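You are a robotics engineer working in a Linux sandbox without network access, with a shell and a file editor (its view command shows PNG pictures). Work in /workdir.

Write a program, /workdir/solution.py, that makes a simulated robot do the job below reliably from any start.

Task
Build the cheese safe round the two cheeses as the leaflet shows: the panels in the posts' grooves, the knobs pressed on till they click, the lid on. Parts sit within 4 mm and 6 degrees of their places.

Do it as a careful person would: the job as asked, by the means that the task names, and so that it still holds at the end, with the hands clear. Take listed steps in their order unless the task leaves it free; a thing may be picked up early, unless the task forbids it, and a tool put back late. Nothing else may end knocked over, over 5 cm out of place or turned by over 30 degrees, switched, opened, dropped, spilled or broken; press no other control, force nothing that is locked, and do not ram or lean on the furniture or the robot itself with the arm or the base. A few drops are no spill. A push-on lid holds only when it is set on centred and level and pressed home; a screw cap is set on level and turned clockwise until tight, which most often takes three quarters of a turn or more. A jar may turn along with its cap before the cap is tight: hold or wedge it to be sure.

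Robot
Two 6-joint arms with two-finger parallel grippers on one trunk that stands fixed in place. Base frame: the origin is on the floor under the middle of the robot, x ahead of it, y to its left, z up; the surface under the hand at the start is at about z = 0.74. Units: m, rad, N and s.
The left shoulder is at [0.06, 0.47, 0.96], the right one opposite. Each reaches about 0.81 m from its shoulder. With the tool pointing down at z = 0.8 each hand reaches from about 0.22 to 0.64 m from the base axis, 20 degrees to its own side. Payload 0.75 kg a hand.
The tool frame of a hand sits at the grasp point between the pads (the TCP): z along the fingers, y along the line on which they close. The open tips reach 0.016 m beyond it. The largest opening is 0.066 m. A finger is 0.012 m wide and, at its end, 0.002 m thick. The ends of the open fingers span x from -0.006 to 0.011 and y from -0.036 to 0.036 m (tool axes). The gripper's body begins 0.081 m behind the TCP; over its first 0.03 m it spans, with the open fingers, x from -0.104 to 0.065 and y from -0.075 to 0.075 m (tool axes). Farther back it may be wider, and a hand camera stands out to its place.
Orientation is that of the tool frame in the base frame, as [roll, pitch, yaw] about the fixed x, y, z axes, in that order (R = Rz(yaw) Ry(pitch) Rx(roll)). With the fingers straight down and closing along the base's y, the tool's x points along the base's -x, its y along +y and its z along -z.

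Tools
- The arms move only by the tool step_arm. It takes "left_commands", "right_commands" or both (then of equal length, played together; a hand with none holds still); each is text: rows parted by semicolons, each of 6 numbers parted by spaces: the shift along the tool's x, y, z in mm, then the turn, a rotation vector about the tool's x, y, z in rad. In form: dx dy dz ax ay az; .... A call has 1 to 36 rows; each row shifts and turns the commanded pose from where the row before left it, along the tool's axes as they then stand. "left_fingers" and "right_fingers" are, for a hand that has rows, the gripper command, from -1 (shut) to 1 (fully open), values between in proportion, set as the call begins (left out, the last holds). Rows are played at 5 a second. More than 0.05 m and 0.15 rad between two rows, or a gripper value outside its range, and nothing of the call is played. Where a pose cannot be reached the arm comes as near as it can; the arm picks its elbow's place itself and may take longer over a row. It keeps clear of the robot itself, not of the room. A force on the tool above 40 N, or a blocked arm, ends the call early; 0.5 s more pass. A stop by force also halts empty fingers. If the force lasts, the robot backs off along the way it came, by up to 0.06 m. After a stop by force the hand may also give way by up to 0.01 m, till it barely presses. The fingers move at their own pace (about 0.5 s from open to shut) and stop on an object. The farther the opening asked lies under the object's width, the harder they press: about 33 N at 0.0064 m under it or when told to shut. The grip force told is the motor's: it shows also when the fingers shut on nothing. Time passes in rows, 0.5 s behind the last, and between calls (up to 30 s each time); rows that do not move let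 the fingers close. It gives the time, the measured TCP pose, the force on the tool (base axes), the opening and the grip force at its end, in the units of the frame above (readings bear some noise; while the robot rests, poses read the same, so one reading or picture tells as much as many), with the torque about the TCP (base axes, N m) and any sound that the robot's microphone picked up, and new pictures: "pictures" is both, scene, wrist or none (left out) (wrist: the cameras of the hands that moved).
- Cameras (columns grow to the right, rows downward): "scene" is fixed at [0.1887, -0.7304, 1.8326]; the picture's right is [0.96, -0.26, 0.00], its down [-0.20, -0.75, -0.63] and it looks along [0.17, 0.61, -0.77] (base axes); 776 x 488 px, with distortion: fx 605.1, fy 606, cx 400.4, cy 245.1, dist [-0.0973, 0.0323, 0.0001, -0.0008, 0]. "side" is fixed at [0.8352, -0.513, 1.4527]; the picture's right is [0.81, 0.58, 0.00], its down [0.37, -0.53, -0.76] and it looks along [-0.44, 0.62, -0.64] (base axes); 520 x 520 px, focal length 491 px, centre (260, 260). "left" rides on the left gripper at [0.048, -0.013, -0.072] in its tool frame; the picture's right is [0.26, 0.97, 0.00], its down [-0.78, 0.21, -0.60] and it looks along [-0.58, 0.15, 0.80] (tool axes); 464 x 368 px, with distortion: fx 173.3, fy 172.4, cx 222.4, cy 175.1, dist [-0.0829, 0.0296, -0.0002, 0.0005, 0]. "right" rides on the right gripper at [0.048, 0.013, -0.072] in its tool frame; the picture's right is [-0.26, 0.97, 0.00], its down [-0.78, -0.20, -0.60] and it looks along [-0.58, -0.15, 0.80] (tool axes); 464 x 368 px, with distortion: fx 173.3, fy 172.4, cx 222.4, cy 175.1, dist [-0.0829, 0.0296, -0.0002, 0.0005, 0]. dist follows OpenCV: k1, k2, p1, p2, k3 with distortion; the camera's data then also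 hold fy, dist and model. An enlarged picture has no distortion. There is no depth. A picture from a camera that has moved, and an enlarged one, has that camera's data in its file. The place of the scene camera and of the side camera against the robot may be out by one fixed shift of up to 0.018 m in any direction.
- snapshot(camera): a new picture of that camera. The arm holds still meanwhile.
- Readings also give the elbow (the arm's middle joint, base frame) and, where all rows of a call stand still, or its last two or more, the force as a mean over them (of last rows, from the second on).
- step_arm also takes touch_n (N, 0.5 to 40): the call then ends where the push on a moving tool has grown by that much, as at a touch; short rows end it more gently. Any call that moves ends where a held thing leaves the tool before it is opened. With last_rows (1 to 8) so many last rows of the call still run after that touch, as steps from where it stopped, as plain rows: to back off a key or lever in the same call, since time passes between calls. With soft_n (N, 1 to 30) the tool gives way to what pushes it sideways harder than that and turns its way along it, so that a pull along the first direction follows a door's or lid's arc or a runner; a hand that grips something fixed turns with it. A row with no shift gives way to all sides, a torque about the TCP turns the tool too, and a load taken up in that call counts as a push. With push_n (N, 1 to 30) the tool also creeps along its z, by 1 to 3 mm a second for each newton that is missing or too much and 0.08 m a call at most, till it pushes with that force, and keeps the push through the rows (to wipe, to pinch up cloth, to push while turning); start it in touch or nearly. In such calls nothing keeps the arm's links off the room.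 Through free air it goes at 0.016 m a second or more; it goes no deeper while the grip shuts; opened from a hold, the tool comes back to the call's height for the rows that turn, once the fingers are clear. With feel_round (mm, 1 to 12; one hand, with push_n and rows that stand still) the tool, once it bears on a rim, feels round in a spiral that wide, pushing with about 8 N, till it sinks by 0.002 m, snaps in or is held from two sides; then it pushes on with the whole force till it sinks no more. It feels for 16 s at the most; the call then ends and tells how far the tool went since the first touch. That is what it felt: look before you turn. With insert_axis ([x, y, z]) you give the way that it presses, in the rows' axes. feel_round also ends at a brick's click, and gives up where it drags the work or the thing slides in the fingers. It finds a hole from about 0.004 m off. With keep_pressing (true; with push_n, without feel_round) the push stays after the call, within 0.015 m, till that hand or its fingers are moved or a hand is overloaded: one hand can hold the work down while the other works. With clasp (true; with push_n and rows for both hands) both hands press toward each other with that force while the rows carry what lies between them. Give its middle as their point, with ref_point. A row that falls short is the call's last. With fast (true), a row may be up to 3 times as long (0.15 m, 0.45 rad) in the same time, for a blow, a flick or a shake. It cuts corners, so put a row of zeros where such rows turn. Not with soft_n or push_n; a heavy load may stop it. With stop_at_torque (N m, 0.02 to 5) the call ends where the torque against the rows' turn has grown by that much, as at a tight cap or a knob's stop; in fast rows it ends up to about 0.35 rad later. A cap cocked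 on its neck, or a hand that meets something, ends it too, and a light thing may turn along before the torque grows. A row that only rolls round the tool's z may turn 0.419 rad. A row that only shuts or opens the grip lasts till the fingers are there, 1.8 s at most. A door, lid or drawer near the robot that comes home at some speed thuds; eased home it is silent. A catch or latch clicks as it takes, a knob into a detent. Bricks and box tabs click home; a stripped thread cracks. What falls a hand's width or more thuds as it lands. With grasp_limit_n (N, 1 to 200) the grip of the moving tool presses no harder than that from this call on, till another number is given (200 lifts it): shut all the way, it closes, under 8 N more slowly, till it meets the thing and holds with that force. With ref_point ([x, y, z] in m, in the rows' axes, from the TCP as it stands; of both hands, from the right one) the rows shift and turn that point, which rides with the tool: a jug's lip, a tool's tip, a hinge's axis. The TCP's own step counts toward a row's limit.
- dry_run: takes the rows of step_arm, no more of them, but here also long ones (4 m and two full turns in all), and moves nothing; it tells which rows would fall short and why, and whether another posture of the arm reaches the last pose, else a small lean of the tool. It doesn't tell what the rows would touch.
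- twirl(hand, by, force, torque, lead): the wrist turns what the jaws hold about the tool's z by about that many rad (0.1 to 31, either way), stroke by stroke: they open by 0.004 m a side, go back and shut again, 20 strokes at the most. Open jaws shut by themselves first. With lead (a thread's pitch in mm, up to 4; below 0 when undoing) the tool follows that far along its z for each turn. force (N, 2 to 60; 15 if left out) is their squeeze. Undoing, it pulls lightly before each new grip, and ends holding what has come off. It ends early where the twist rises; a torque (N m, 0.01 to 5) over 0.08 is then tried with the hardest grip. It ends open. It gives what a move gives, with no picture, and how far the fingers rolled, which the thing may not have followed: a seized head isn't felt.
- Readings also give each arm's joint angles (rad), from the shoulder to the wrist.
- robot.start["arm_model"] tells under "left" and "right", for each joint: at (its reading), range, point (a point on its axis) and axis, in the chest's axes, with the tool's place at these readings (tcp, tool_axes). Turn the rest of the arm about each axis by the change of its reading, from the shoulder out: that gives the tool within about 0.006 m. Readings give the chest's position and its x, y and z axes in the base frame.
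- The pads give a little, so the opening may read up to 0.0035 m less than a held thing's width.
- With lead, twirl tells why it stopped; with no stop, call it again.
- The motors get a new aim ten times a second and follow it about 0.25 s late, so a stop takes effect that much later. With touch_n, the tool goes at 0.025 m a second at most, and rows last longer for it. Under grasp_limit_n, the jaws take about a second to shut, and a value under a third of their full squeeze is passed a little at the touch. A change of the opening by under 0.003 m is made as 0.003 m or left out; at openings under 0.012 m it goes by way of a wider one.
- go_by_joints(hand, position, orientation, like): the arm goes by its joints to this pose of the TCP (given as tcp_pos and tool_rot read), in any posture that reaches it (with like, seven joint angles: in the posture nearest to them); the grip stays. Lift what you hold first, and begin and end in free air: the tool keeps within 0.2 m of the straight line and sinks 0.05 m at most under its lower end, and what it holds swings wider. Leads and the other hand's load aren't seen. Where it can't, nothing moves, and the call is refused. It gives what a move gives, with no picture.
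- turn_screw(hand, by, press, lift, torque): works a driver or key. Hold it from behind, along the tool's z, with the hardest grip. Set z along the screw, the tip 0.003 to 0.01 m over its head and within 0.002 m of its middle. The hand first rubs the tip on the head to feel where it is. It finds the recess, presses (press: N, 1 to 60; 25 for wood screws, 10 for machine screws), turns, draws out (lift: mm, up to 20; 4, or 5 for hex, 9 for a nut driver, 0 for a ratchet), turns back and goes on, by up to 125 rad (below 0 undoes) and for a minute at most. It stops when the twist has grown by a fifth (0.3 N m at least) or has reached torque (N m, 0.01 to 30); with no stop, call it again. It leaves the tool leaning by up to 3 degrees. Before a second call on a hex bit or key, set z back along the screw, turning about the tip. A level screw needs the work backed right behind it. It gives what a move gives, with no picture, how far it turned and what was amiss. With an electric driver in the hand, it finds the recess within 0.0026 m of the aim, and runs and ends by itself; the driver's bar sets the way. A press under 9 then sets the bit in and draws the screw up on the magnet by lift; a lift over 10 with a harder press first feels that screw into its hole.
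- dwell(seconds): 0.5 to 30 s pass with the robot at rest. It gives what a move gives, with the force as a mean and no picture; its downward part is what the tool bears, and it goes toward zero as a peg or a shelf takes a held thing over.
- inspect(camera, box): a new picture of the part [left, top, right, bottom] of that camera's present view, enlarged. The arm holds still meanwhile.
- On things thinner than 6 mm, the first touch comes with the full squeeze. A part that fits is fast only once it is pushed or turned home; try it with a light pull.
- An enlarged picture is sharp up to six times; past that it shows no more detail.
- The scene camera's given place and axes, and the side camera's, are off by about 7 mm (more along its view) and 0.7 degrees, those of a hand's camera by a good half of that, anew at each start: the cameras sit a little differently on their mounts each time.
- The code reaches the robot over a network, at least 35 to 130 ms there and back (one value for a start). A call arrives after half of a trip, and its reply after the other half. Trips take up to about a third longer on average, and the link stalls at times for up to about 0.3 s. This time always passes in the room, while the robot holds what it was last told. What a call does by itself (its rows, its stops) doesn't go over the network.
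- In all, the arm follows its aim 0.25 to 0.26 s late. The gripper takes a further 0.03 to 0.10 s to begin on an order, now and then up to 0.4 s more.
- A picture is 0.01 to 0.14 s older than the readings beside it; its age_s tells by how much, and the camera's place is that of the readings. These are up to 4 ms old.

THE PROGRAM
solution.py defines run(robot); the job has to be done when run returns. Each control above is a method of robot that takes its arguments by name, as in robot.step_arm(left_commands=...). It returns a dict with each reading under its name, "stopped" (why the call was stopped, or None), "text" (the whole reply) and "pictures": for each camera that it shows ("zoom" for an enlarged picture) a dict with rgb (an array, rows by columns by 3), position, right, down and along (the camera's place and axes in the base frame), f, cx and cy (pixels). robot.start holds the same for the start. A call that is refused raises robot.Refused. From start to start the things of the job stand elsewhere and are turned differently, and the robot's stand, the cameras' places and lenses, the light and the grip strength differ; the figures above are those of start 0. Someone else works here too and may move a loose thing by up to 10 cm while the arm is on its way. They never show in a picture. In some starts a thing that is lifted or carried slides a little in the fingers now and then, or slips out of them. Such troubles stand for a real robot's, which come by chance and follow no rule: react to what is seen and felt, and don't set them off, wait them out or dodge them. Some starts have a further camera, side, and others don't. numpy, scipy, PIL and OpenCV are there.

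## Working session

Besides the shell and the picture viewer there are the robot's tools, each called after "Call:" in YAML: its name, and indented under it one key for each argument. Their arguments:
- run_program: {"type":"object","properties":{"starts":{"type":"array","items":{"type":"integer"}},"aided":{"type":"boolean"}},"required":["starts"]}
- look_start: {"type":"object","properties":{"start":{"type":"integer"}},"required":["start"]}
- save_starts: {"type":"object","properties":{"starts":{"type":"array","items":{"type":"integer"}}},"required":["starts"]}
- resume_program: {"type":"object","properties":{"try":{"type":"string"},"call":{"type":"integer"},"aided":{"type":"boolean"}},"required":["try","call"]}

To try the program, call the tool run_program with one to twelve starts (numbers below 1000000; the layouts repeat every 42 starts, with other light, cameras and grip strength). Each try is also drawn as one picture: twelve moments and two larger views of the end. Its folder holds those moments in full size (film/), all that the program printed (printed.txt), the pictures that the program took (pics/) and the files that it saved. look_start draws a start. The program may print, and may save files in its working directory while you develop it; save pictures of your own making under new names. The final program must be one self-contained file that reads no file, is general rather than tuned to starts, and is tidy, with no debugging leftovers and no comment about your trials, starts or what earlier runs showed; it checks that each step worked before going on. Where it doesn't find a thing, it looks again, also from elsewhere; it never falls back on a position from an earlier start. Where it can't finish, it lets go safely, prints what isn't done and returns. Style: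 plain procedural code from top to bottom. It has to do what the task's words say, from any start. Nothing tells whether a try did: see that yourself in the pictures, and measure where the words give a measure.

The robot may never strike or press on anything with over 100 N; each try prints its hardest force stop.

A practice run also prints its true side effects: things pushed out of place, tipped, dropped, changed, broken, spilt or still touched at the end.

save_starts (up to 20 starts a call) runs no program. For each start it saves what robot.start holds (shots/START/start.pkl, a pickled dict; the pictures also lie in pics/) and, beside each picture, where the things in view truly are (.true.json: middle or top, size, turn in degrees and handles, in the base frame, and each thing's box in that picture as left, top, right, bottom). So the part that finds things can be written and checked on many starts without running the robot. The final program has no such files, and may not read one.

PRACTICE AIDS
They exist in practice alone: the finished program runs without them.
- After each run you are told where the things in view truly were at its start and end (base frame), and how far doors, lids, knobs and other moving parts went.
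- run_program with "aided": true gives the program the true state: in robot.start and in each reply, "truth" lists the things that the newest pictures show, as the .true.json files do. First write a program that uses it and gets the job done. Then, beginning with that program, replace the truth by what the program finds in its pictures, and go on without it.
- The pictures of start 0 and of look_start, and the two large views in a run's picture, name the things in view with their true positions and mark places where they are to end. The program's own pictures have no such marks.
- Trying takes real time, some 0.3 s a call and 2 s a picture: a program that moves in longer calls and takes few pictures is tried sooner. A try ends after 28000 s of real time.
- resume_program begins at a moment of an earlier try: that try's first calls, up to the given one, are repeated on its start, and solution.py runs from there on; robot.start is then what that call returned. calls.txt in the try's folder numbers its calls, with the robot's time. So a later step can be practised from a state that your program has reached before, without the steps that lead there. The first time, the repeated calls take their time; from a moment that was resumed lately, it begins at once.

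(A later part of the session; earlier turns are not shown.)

View /workdir/dev/m1.png

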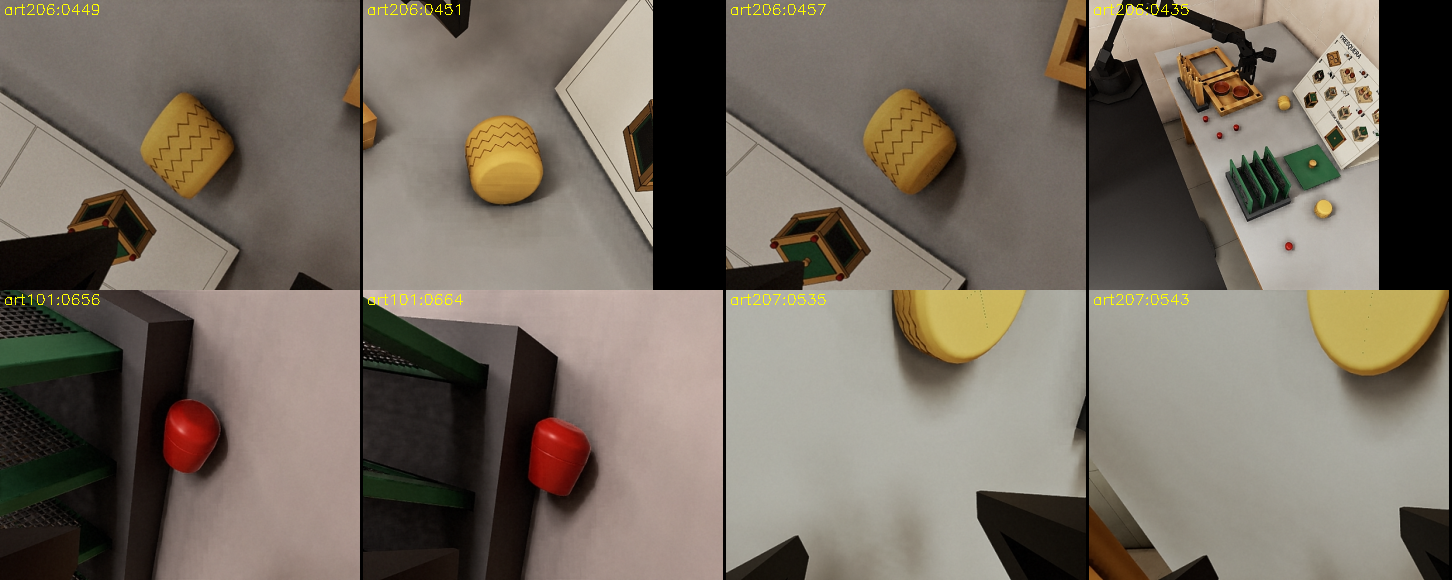

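```bash
cd /workdir && wc -l dev/src/*.py && ls runs | tail -15
```

```text
    30 dev/src/00_head.py
    65 dev/src/10_geometry.py
   200 dev/src/20_shapes.py
   119 dev/src/30_arm.py
   215 dev/src/40_vision.py
    93 dev/src/45_search.py
   197 dev/src/50_motion.py
   175 dev/src/60_calibrate.py
   208 dev/src/65_things.py
   380 dev/src/70_plan.py
   106 dev/src/75_measure.py
   304 dev/src/80_skills.py
   189 dev/src/85_recover.py
   154 dev/src/87_right.py
   226 dev/src/90_job.py
    48 dev/src/95_run.py
  2709 total
028_start155
028_start164
028_start49
028_start56
028_start81
029_start170
029_start171
029_start175
029_start181
029_start182
029_start185
029_start189
029_start196
029_start206
029_start207
```

```bash
cd /workdir && cat dev/src/87_right.py dev/src/90_job.py dev/src/95_run.py
```

```text
# ---------------------------------------------------------------- setting upright what has fallen
# Knobs, cheeses and posts are turned over in steps, being laid down and taken anew.  Per kind: the heights on its
# axis (mm) at which it is taken for that, and the leans in which it can rest.  Panels and saucers change hands.

TURNED_OVER = dict(knob=((15, 12), (0, np.pi / 2, np.pi)), cheese=((22, 15, 29), (0, np.pi / 2, np.pi)),
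                   post=((100, 62, 24), (0, np.pi / 2)))


@functools.cache
def grasps_across(kind):
    """Grasps from any direction that close along the thing's y, with their costs."""
    grasps = [(shift(z=z * MM) @ downward((0, 0, 0), yaw, tilt) @ shift(z=-back * MM) @ inv(PAD), 0.15 * back + 0.1 * k)
              for k, z in enumerate(TURNED_OVER[kind][0]) for yaw in (0, np.pi) for back in (0, 5)
              for tilt in np.radians(np.arange(-180, 180, 15 if kind == 'post' else 10))]
    return clear_of_thing(kind, grasps)


@functools.cache
def panel_grasps(flat):
    """Grasps all round a panel's border: by its faces or, if the panel lies flat, across the border's width."""
    if flat:
        spots = [shift(x, 0, 0.0485) @ pose(rx(np.pi / 2)) for x in (0, 0.035)] + [pose(ry(np.pi / 2) @ rx(np.pi / 2), (0.0693, 0, 0))]
        grasps = [(spot @ shift(z=-1.2 * MM) @ downward((0, 0, 0), yaw, tilt) @ shift(z=-(10 + 5 * abs(tilt)) * MM) @ inv(PAD), 3 * abs(tilt))
                  for spot in spots for yaw in (0, np.pi) for tilt in (0, 0.2, -0.2, 0.4, -0.4)]
    else:
        grasps = [(shift(x * MM, 0, z * MM) @ downward((0, 0, 0), yaw, -tilt * np.cos(yaw)) @ inv(PAD), x / 200)
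                  for x, z in ((0, 48.5), (32, 48.5), (62, 46.5), (71, 50), (70, 25), (70, 0))
                  for yaw in (0, np.pi) for tilt in np.radians(np.arange(-45, 136, 15))]
    flips = [shift(z=57.5 * MM) @ pose(R) for R in (np.eye(3), rx(np.pi), ry(np.pi), rz(np.pi))]
    grasps = [(flip @ grasp, cost) for flip in flips for grasp, cost in grasps]
    return grasps if flat else clear_of_thing('panel', grasps)


def fallen_grasps(thing):
    if thing['kind'] == 'panel':
        return panel_grasps(toppled(thing))
    if toppled(thing):
        return [(turn @ pose(rx(np.pi), (0, 0, 5 * MM)) @ downward((0, 0, 0), 0, tilt) @ shift(z=-10 * MM) @ inv(PAD), 0)
                for turn in turns(12) for tilt in (0, 0.35, 0.7, -0.35)]
    return grasps_of(thing['kind'])


def resting_poses(hand, thing, leans):
    """Poses in which the thing rests in one of these leans, in open places of the table within the hand's reach."""
    others, shape, spots = shapes_of(all_but([thing])), SHAPE[thing['kind']], []
    free, room = table_spots(0.03, 0.015, others, 0.04)
    stretch = np.abs(norm((free - SHOULDER[hand])[:, :2]) - 0.45)
    for spot in free[np.argsort(np.maximum(stretch, 0.12) - 2 * room)]:
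        spots += [spot] * (len(spots) < 7 and all(norm(spot - other) > 0.05 for other in spots))
    poses, scene = [], solids(others)
    for spot, turn, lean in itertools.product(spots, turns(12), leans):
        corners = apply(turn @ pose(ry(lean)), shape['corners'])
        poses.append(shift(*spot - (*corners.mean(0)[:2], corners[:, 2].min())) @ turn @ pose(ry(lean)))
    return [T for T in poses if clearance(apply(T, shape['points']), scene) > 0.012]


def ways_up(hand, thing):
    """What it costs to get a thing upright: from each of its resting poses, and from each grasp across it."""
    stance, slots, grasps = stance_of(hand, thing, LIFT), slots_of(thing), grasps_across(thing['kind'])
    poses = slots + resting_poses(hand, thing, TURNED_OVER[thing['kind']][1])
    steps = np.reshape([stance(T @ grasp) + cost / 2 for T in poses for grasp, cost in grasps], (len(poses), len(grasps)))
    rest_cost = np.array([0 if k < len(slots) or not slots and T[2, 2] > 0.9 else np.inf for k, T in enumerate(poses)])
    for _ in range(4):
        grasp_cost = (steps + rest_cost[:, None]).min(0, initial=np.inf)
        rest_cost = np.minimum(rest_cost, 3 + (steps + grasp_cost).min(1))
    return list(zip(poses, rest_cost))[len(slots):], [(grasp, cost / 2 + more) for (grasp, cost), more in zip(grasps, grasp_cost)]


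def upright_places(hand, thing):
    return slots_of(thing) or resting_poses(hand, thing, [0])[::12]


def plan_passing(giver, thing, grasps):
    """A handover, in any attitude, after which the other hand can set the thing upright."""
    places = upright_places(OTHER[giver], thing) + free_seats(thing['kind']) * (thing['kind'] == 'panel')
    random = np.random.default_rng(0)
    meetings = [pose(R, random.uniform((0.33, -0.15, 0.98), (0.45, 0.15, 1.08))) @ shift(*-middle_of(new_thing(thing['kind'], np.eye(4))))
                for R in Rotation.random(1200, random).as_matrix()]
    return plan_handover(giver, thing, places, grasps, np.array(meetings))


def plan_righting(hand, thing, slack):
    """The cost of the cheapest grasp on a fallen thing from which it can be brought upright, and that grasp."""
    taking, T = stance_of(hand, thing, LIFT, slack=slack), thing['pose']
    if thing['kind'] in TURNED_OVER:
        rolls = sorted(turns(4 if thing['kind'] == 'post' else 36), key=lambda roll: abs((T @ roll)[2, 1]))
        rolls = rolls if abs(T[2, 2]) > 0.8 or thing['kind'] == 'post' else rolls[:6]
        reached = [roll @ grasp for roll in rolls for grasp, _ in grasps_across(thing['kind'])]
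        if any(taking(T @ grasp) < np.inf for grasp in reached):
            grasps = [(roll @ grasp, cost + 3 * abs((T @ roll)[2, 1])) for grasp, cost in ways_up(hand, thing)[1] for roll in rolls]
            return best_grasp(thing, taking, T, grasps=grasps)
        return np.inf, None
    upright = slots_of(thing) or [shift(*middle_of(thing)[:2], TABLE) @ turn for turn in turns(4)]
    best = best_grasp(thing, taking, T, stance_of(hand, thing, LIFT, None if thing['home'] else []), upright, fallen_grasps(thing))
    if best[0] > 5 and thing['kind'] in TOPPLED:
        grasps = sorted((best_grasp(thing, taking, T, grasps=[pair])[::-1] for pair in fallen_grasps(thing)), key=lambda pair: pair[1])
        cost, grasp = plan_passing(hand, thing, grasps[:24])[:2]
        best = min(best, (cost + 3, grasp), key=lambda plan: plan[0])
    return best


def pick_up_fallen(thing):
    for slack in (0.0, 0.05):
        (_, grasp), hand = cheapest((plan_righting(hand, thing, slack), hand) for hand in HANDS)
        if grasp is not None:
            thing['turned'] = False
            return pick(hand, thing, grasp)
    raise Trouble('the fallen %s cannot be taken' % thing['kind'])


def standing_place(hand):
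    """A pose nearby in which the held thing can be stood on the table with the present grip, or None."""
    thing = ARM[hand]['held']
    half, others = np.abs(SHAPE[thing['kind']]['corners'][:, :2]).max(), shapes_of(all_but([thing]))
    spots, room = table_spots(0.6 * half - 0.018, 0.012, others, half + 0.01)
    liking = norm(spots - thing['pose'][:3, 3]) + 8 * np.maximum(0, half + 0.04 - room)
    spots = spots[np.argsort(liking)[:300 if ARM[hand]['grip'][2, 2] < -0.5 else 0]]
    for limit, spot, turn in itertools.product((3, 8), spots, (0, 0.2, -0.2, 0.4, -0.4) if half > 0.05 else (0,)):
        T = pose(rz(yaw_of(thing['pose']) + turn), spot)
        if gap_between([new_thing(thing['kind'], T)], others) > 8 * MM and table_goal(hand, T)[0] < limit:
            return T
    return None


def next_rest(hand):
    """The resting pose that the held thing can be laid in with the present grip and is soonest upright from, or None."""
    thing, grasp = ARM[hand]['held'], inv(ARM[hand]['grip'])
    roll = np.arctan2(grasp[0, 1], grasp[1, 1])
    roll = np.round(roll * 2 / np.pi) * np.pi / 2 if thing['kind'] == 'post' else roll
    poses = [(T @ pose(rz(roll + flip)), cost) for T, cost in ways_up(hand, thing)[0] for flip in (0, np.pi) if cost < np.inf]
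    options = [(np.inf, None)]
    for slack, height, extra in ((0.0, 0, 0), (0.05, 3 * MM, 1.5), (0.05, 7 * MM, 4)):
        stance = stance_of(hand, thing, LIFT, slack=slack)
        options += [(cost + extra + stance(shift(z=height) @ T @ grasp), T) for T, cost in poses]
    return min(options, key=lambda option: option[0])[1]


def put_away(hand):
    """Sets the held thing into its rack or on the table.  If the grip does not allow that, the other hand takes it."""
    thing = ARM[hand]['held']
    if best_goal(hand, slots_of(thing), LIFT)[1] is not None:
        return set_into(hand, thing['home'][0], slots_of(thing), LIFT, 17 * MM)
    T = next_rest(hand) if thing['kind'] in TURNED_OVER else None
    if T is not None:
        return lay_down(hand, T)
    T = None if thing['home'] else standing_place(hand)
    if T is not None:
        return set_down(hand, T)
    _, _, second, meeting = plan_passing(hand, thing, [(inv(ARM[hand]['grip']), 0)] * (thing['kind'] in TOPPLED))
    if second is not None:
        return hand_over(hand, thing, second, meeting)
    for T in resting_poses(hand, thing, [0])[:1]:
        return lay_down(hand, shift(*(T[:3, 3] - middle_of(thing))) @ thing['pose'])
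    raise Trouble('there is no room to set the %s down' % thing['kind'])
# ---------------------------------------------------------------- the job

def inspect_posts():
    """Finds which way the grooves of the posts in the rack face."""
    for post in loose('post'):
        if not post['turned']:
            park('right')
            top = apply(post['pose'], np.array([0, 0, 0.116]))
            travel('left', gaze(top + unit((SHOULDER['left'] - top) * (1, 1, 0)) * 0.02 + (0, 0, 0.17), top, 'left', 0.0))
            rest('left')
            group = group_of(root_thing(post))
            locate(group, 'left', close_ups(['left'], group))
            pictures = close_ups(['left'], [post])
            set_pose(post, fit_freely(post, pictures, 'left', post['pose'], [2 * MM] * 3 + [0.02, 0.02, 0.08])['pose'])
            post['turned'] = turn_to_grooves(post, pictures) > 3


def lasting(thing, site):
    """What stands round a thing once the safe is up at the site."""
    return shapes_of([t for t in all_but([thing]) if t['on'] is None and t['kind'] not in ('base', 'frame', 'cheese', 'saucer')]) + [(WHOLE_SAFE, site)]


def shut_in(thing, site):
    return thing['kind'] == 'knob' and taking_cost(thing, lasting(thing, site)) > 2.5


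def passing_places():
    """The room that has to stay free for passing the cheeses from the right hand to the left."""
    among = shapes_of([t for t in THINGS if t['kind'] not in ROUND + ('base', 'frame')])
    among += shapes_of([t for t in loose('knob') if plan_carry('left', t, among=among)[0] > 2.5])
    spots = [plan_set_down('right', t, among=among)[2] for t in loose('cheese') if plan_carry('left', t, among=among)[0] > 2.5]
    return [(PASSING_PLACE, spot) for spot in spots if spot is not None]


def move_aside(thing, keep_off, site):
    """Stands a thing where it is out of the way and can be taken again."""
    later = lasting(thing, site) if thing['kind'] == 'knob' else None
    for hand in HANDS:
        _, grasp, spot = plan_set_down(hand, thing, keep_off=keep_off, later=later)
        if grasp is not None:
            pick(hand, thing, grasp)
            return set_down(hand, spot)
    raise Trouble('the %s cannot be moved aside' % thing['kind'])


def move_base(keep_off):
    """Slides the base towards the left arm, after moving the frame and whatever else is in the way."""
    base, frame = THINGS[0], loose('frame')[0]
    cost, way, spot = plan_site(base, frame, keep_off, 0.009)
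    if cost > 7:
        cost, way, spot = min((cost - 1, way, spot), plan_site(base, frame, keep_off, 0.002, (-0.3, 0.3)), key=lambda plan: plan[0])
    if not way:
        raise Trouble('there is no site for the base')
    small, keep_off = [t for kind in ROUND for t in loose(kind)], keep_off + swept(way, 0.004) + [(SHAPE['frame'], spot)]
    if spot is not frame['pose']:
        for thing in [t for t in small if gap_between([t], keep_off[-1:]) < 0.012]:
            move_aside(thing, keep_off, way[-1])
        grasp = plan_carry('left', frame, [spot], LIFT)[1]
        if grasp is None:
            raise Trouble('the frame cannot be moved aside')
        pick('left', frame, grasp)
        set_down('left', spot)
    for thing in small:
        if (brushes(outline_of([thing]), way) or shut_in(thing, way[-1])) and taking_cost(thing) < 3:
            move_aside(thing, keep_off, way[-1])
    for site in way[1:]:
        slide('left', base, plan_slide(base, site), site)


def draw_rack_away(kind):
    """Draws a rack a little way off from a part that it shuts in."""
    _, rack, site, room, blocking = min((plan_rack_shift(t) for t in loose(kind)), key=lambda plan: plan[0])
    if rack is None:
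        raise Trouble('no way to bring a %s into place' % kind)
    for thing in blocking:
        move_aside(thing, room + passing_places(), THINGS[0]['pose'])
    rack.setdefault('own place', resting_pose(rack))
    slide(*plan_rack_slide(rack, site)[1:], site)


def draw_racks_back(kind):
    """Brings racks that were drawn away back to their own places, once they shut in no part there."""
    for rack in [t for t in THINGS if 'own place' in t and displacement(t, t['own place']) > 0.025]:
        group, site = group_of(rack), rack['own place']
        moved = [dict(t, pose=site @ inv(rack['pose']) @ t['pose']) for t in group]
        free = all(taking_cost(t, shapes_of(all_but(group + [t]) + moved)) < 4 for t in loose(kind) if not t['on'])
        if free and gap_between(moved, shapes_of(all_but(group))) > 5 * MM:
            cost, *how = plan_rack_slide(rack, site)
            if cost < np.inf:
                slide(*how, site)


def make_room(kind):
    """Moves the base where the seats for the saucers, or after them those for all other parts, are out of reach."""
    base = THINGS[0]
    draw_racks_back(kind)
    if kind == 'saucer' and any(taking_cost(dict(loose(kind)[0], pose=T, on=base), hands=['left']) > 2.5 for T in free_seats(kind)):
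        move_base(passing_places())
    if kind in ('cheese', 'post', 'panel') and (LINK['site'] is None or displacement(base, LINK['site']) > 0.03):
        keep_off = passing_places()
        for _ in range(2):
            if reach_cost(base['pose']) > 4 or base['pose'][1, 3] < LINK['middle'] + 0.12:
                move_base(keep_off)
        for knob in loose('knob'):
            if (shut_in(knob, base['pose']) or gap_between([knob], keep_off) < 0) and taking_cost(knob) < np.inf:
                move_aside(knob, keep_off, base['pose'])
        LINK['site'] = base['pose']


def fetch(kind):
    """Gets a part into a hand that can set it into a free seat, if need be by way of the other hand.  Gives the hand."""
    seats = free_seats(kind)
    if kind == 'post':
        inspect_posts()
    (cost, grasp), hand, thing = cheapest((plan_carry(hand, t, seats), hand, t) for hand in HANDS for t in loose(kind))
    if kind == 'panel' and cost > 1.5:
        (other, first, second, meeting), panel = cheapest((plan_panel_feed(t, seats), t) for t in loose(kind))
        if other + 0.7 < cost:
            pick('right', panel, first)
            hand_over('right', panel, second, meeting)
            return 'left'
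    elif kind != 'post' and cost > 2.5:
        (other, first, spot), giver, part = cheapest((plan_set_down(giver, t, seats), giver, t) for t in loose(kind) for giver in HANDS)
        if other + 1 < cost:
            pick(giver, part, first)
            set_down(giver, spot)
            hand, thing = 'left', part
            cost, grasp = plan_carry(hand, thing, seats)
    if grasp is None:
        draw_rack_away(kind)
        return fetch(kind)
    pick(hand, thing, grasp)
    return hand


def put_in(hand):
    """Sets the held part into its place in the safe and checks it."""
    thing = ARM[hand]['held']
    LINK['heard'] = ''
    seat = set_into(hand, THINGS[0], free_seats(thing['kind']), size_of(thing, 'rise'), size_of(thing, 'entry'))
    thing['clicked'] = clicked()
    check_seat(hand, thing, seat)


def silent_knobs():
    return [t for t in THINGS if t['kind'] == 'knob' and t['seated'] and not t['clicked']]


def press_on(knob):
    """Presses a knob that sits on its peg, and checks it."""
    knob['presses'] += 1
    seat = inv(THINGS[0]['pose']) @ knob['pose']
    (cost, T, tip), hand = cheapest((plan_press(hand, knob), hand) for hand in HANDS)
    if cost == np.inf:
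        raise Trouble('a knob cannot be reached for pressing')
    park(OTHER[hand])
    LINK['heard'] = ''
    try:
        press_home(hand, knob, T, tip)
    finally:
        knob['clicked'] = clicked()
    check_seat(hand, knob, seat)


def recover(kind, again):
    """Sorts things out after a step has failed.

    If again is true, a held part is kept if it can go straight in, and one that sits in its place is only checked.
    """
    for hand in HANDS:
        if ARM[hand]['held']:
            draw_clear(hand)
    take_stock(list(CAMERA))
    for _ in range(16):
        hand, lost, askew = loaded_hand(), [t for t in THINGS if t['lost']], [t for t in THINGS if t['askew']]
        placed = [t for t in loose(kind) if again and seat_under(t) is not None]
        if hand:
            thing = ARM[hand]['held']
            in_order = again and thing['kind'] == kind and not lost + askew and (kind != 'post' or thing['turned'])
            if in_order and best_goal(hand, free_seats(kind), size_of(thing, 'rise'))[0] < np.inf:
                return
            put_away(hand)
        elif lost:
            find_again(lost[0])
        elif placed:
            hand = nearer_hand(middle_of(placed[0]))
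            look_at(hand, middle_of(placed[0]), 0.15)
            check_seat(hand, placed[0], seat_under(placed[0]))
        elif askew:
            pick_up_fallen(askew[0])
        else:
            return
    raise Trouble('things do not get sorted out')


def knobs_to_press():
    return [knob for knob in silent_knobs() if knob['presses'] < 4]


def next_kind():
    """The kind of part whose turn it is by the leaflet, or None when all is done."""
    return next((kind for kind in SEATS if loose(kind) or kind == 'knob' and knobs_to_press()), None)


def build():
    """Brings the parts into their places one by one, sorting things out and trying again where a step fails."""
    failures = 0
    while next_kind():
        try:
            if failures:
                recover(next_kind(), failures < 3)
            if loaded_hand():
                put_in(loaded_hand())
            elif knobs_to_press():
                press_on(knobs_to_press()[0])
            elif next_kind():
                make_room(next_kind())
                put_in(fetch(next_kind()))
            failures = 0
        except Exception as trouble:
            failures += 1
            if failures > 8:
                raise
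            print('Trying again: %s.' % trouble)


def get_ready():
    """Calibrates the arms and finds the parts, starting afresh where that fails."""
    for attempt in (1, 2, 3):
        try:
            return survey(*calibrate(attempt))
        except Exception as trouble:
            THINGS.clear()
            if attempt == 3:
                raise
            print('Trying again: %s.' % trouble)


def stand_clear(hand):
    """Puts down whatever the hand still holds, as gently as it can, and takes the arm out of the way."""
    if ARM[hand]['held']:
        try:
            put_away(hand)
        except Exception:
            thing = ARM[hand]['held']
            if thing:
                glide(hand, shift(z=TABLE - corners_of([thing])[:, 2].min()) @ tool_at(hand), 0.004, touch_n=12)
                let_go(hand, size_of(thing, 'opening'))
    park(hand)


def left_to_do():
    undone = []
    for kind, seats in SEATS.items():
        missing = len(seats) - sum(t['kind'] == kind and t['seated'] for t in THINGS)
        undone += ['%d of %d %ss not in place' % (missing, len(seats), kind)] * (missing > 0)
    silent = len(silent_knobs())
    return undone + ['%d knobs have not clicked' % silent] * (silent > 0)


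def run(robot):
    try:
        set_up(robot)
        get_ready()
        build()
    except Exception as trouble:
        print('Giving up: %s.' % trouble)
    for hand in HANDS:
        try:
            stand_clear(hand)
        except Exception as trouble:
            print('The %s arm could not stand clear: %s.' % (hand, trouble))
    undone = left_to_do()
    print('Not done: %s.' % '; '.join(undone) if undone else 'The cheese safe is built.')
```

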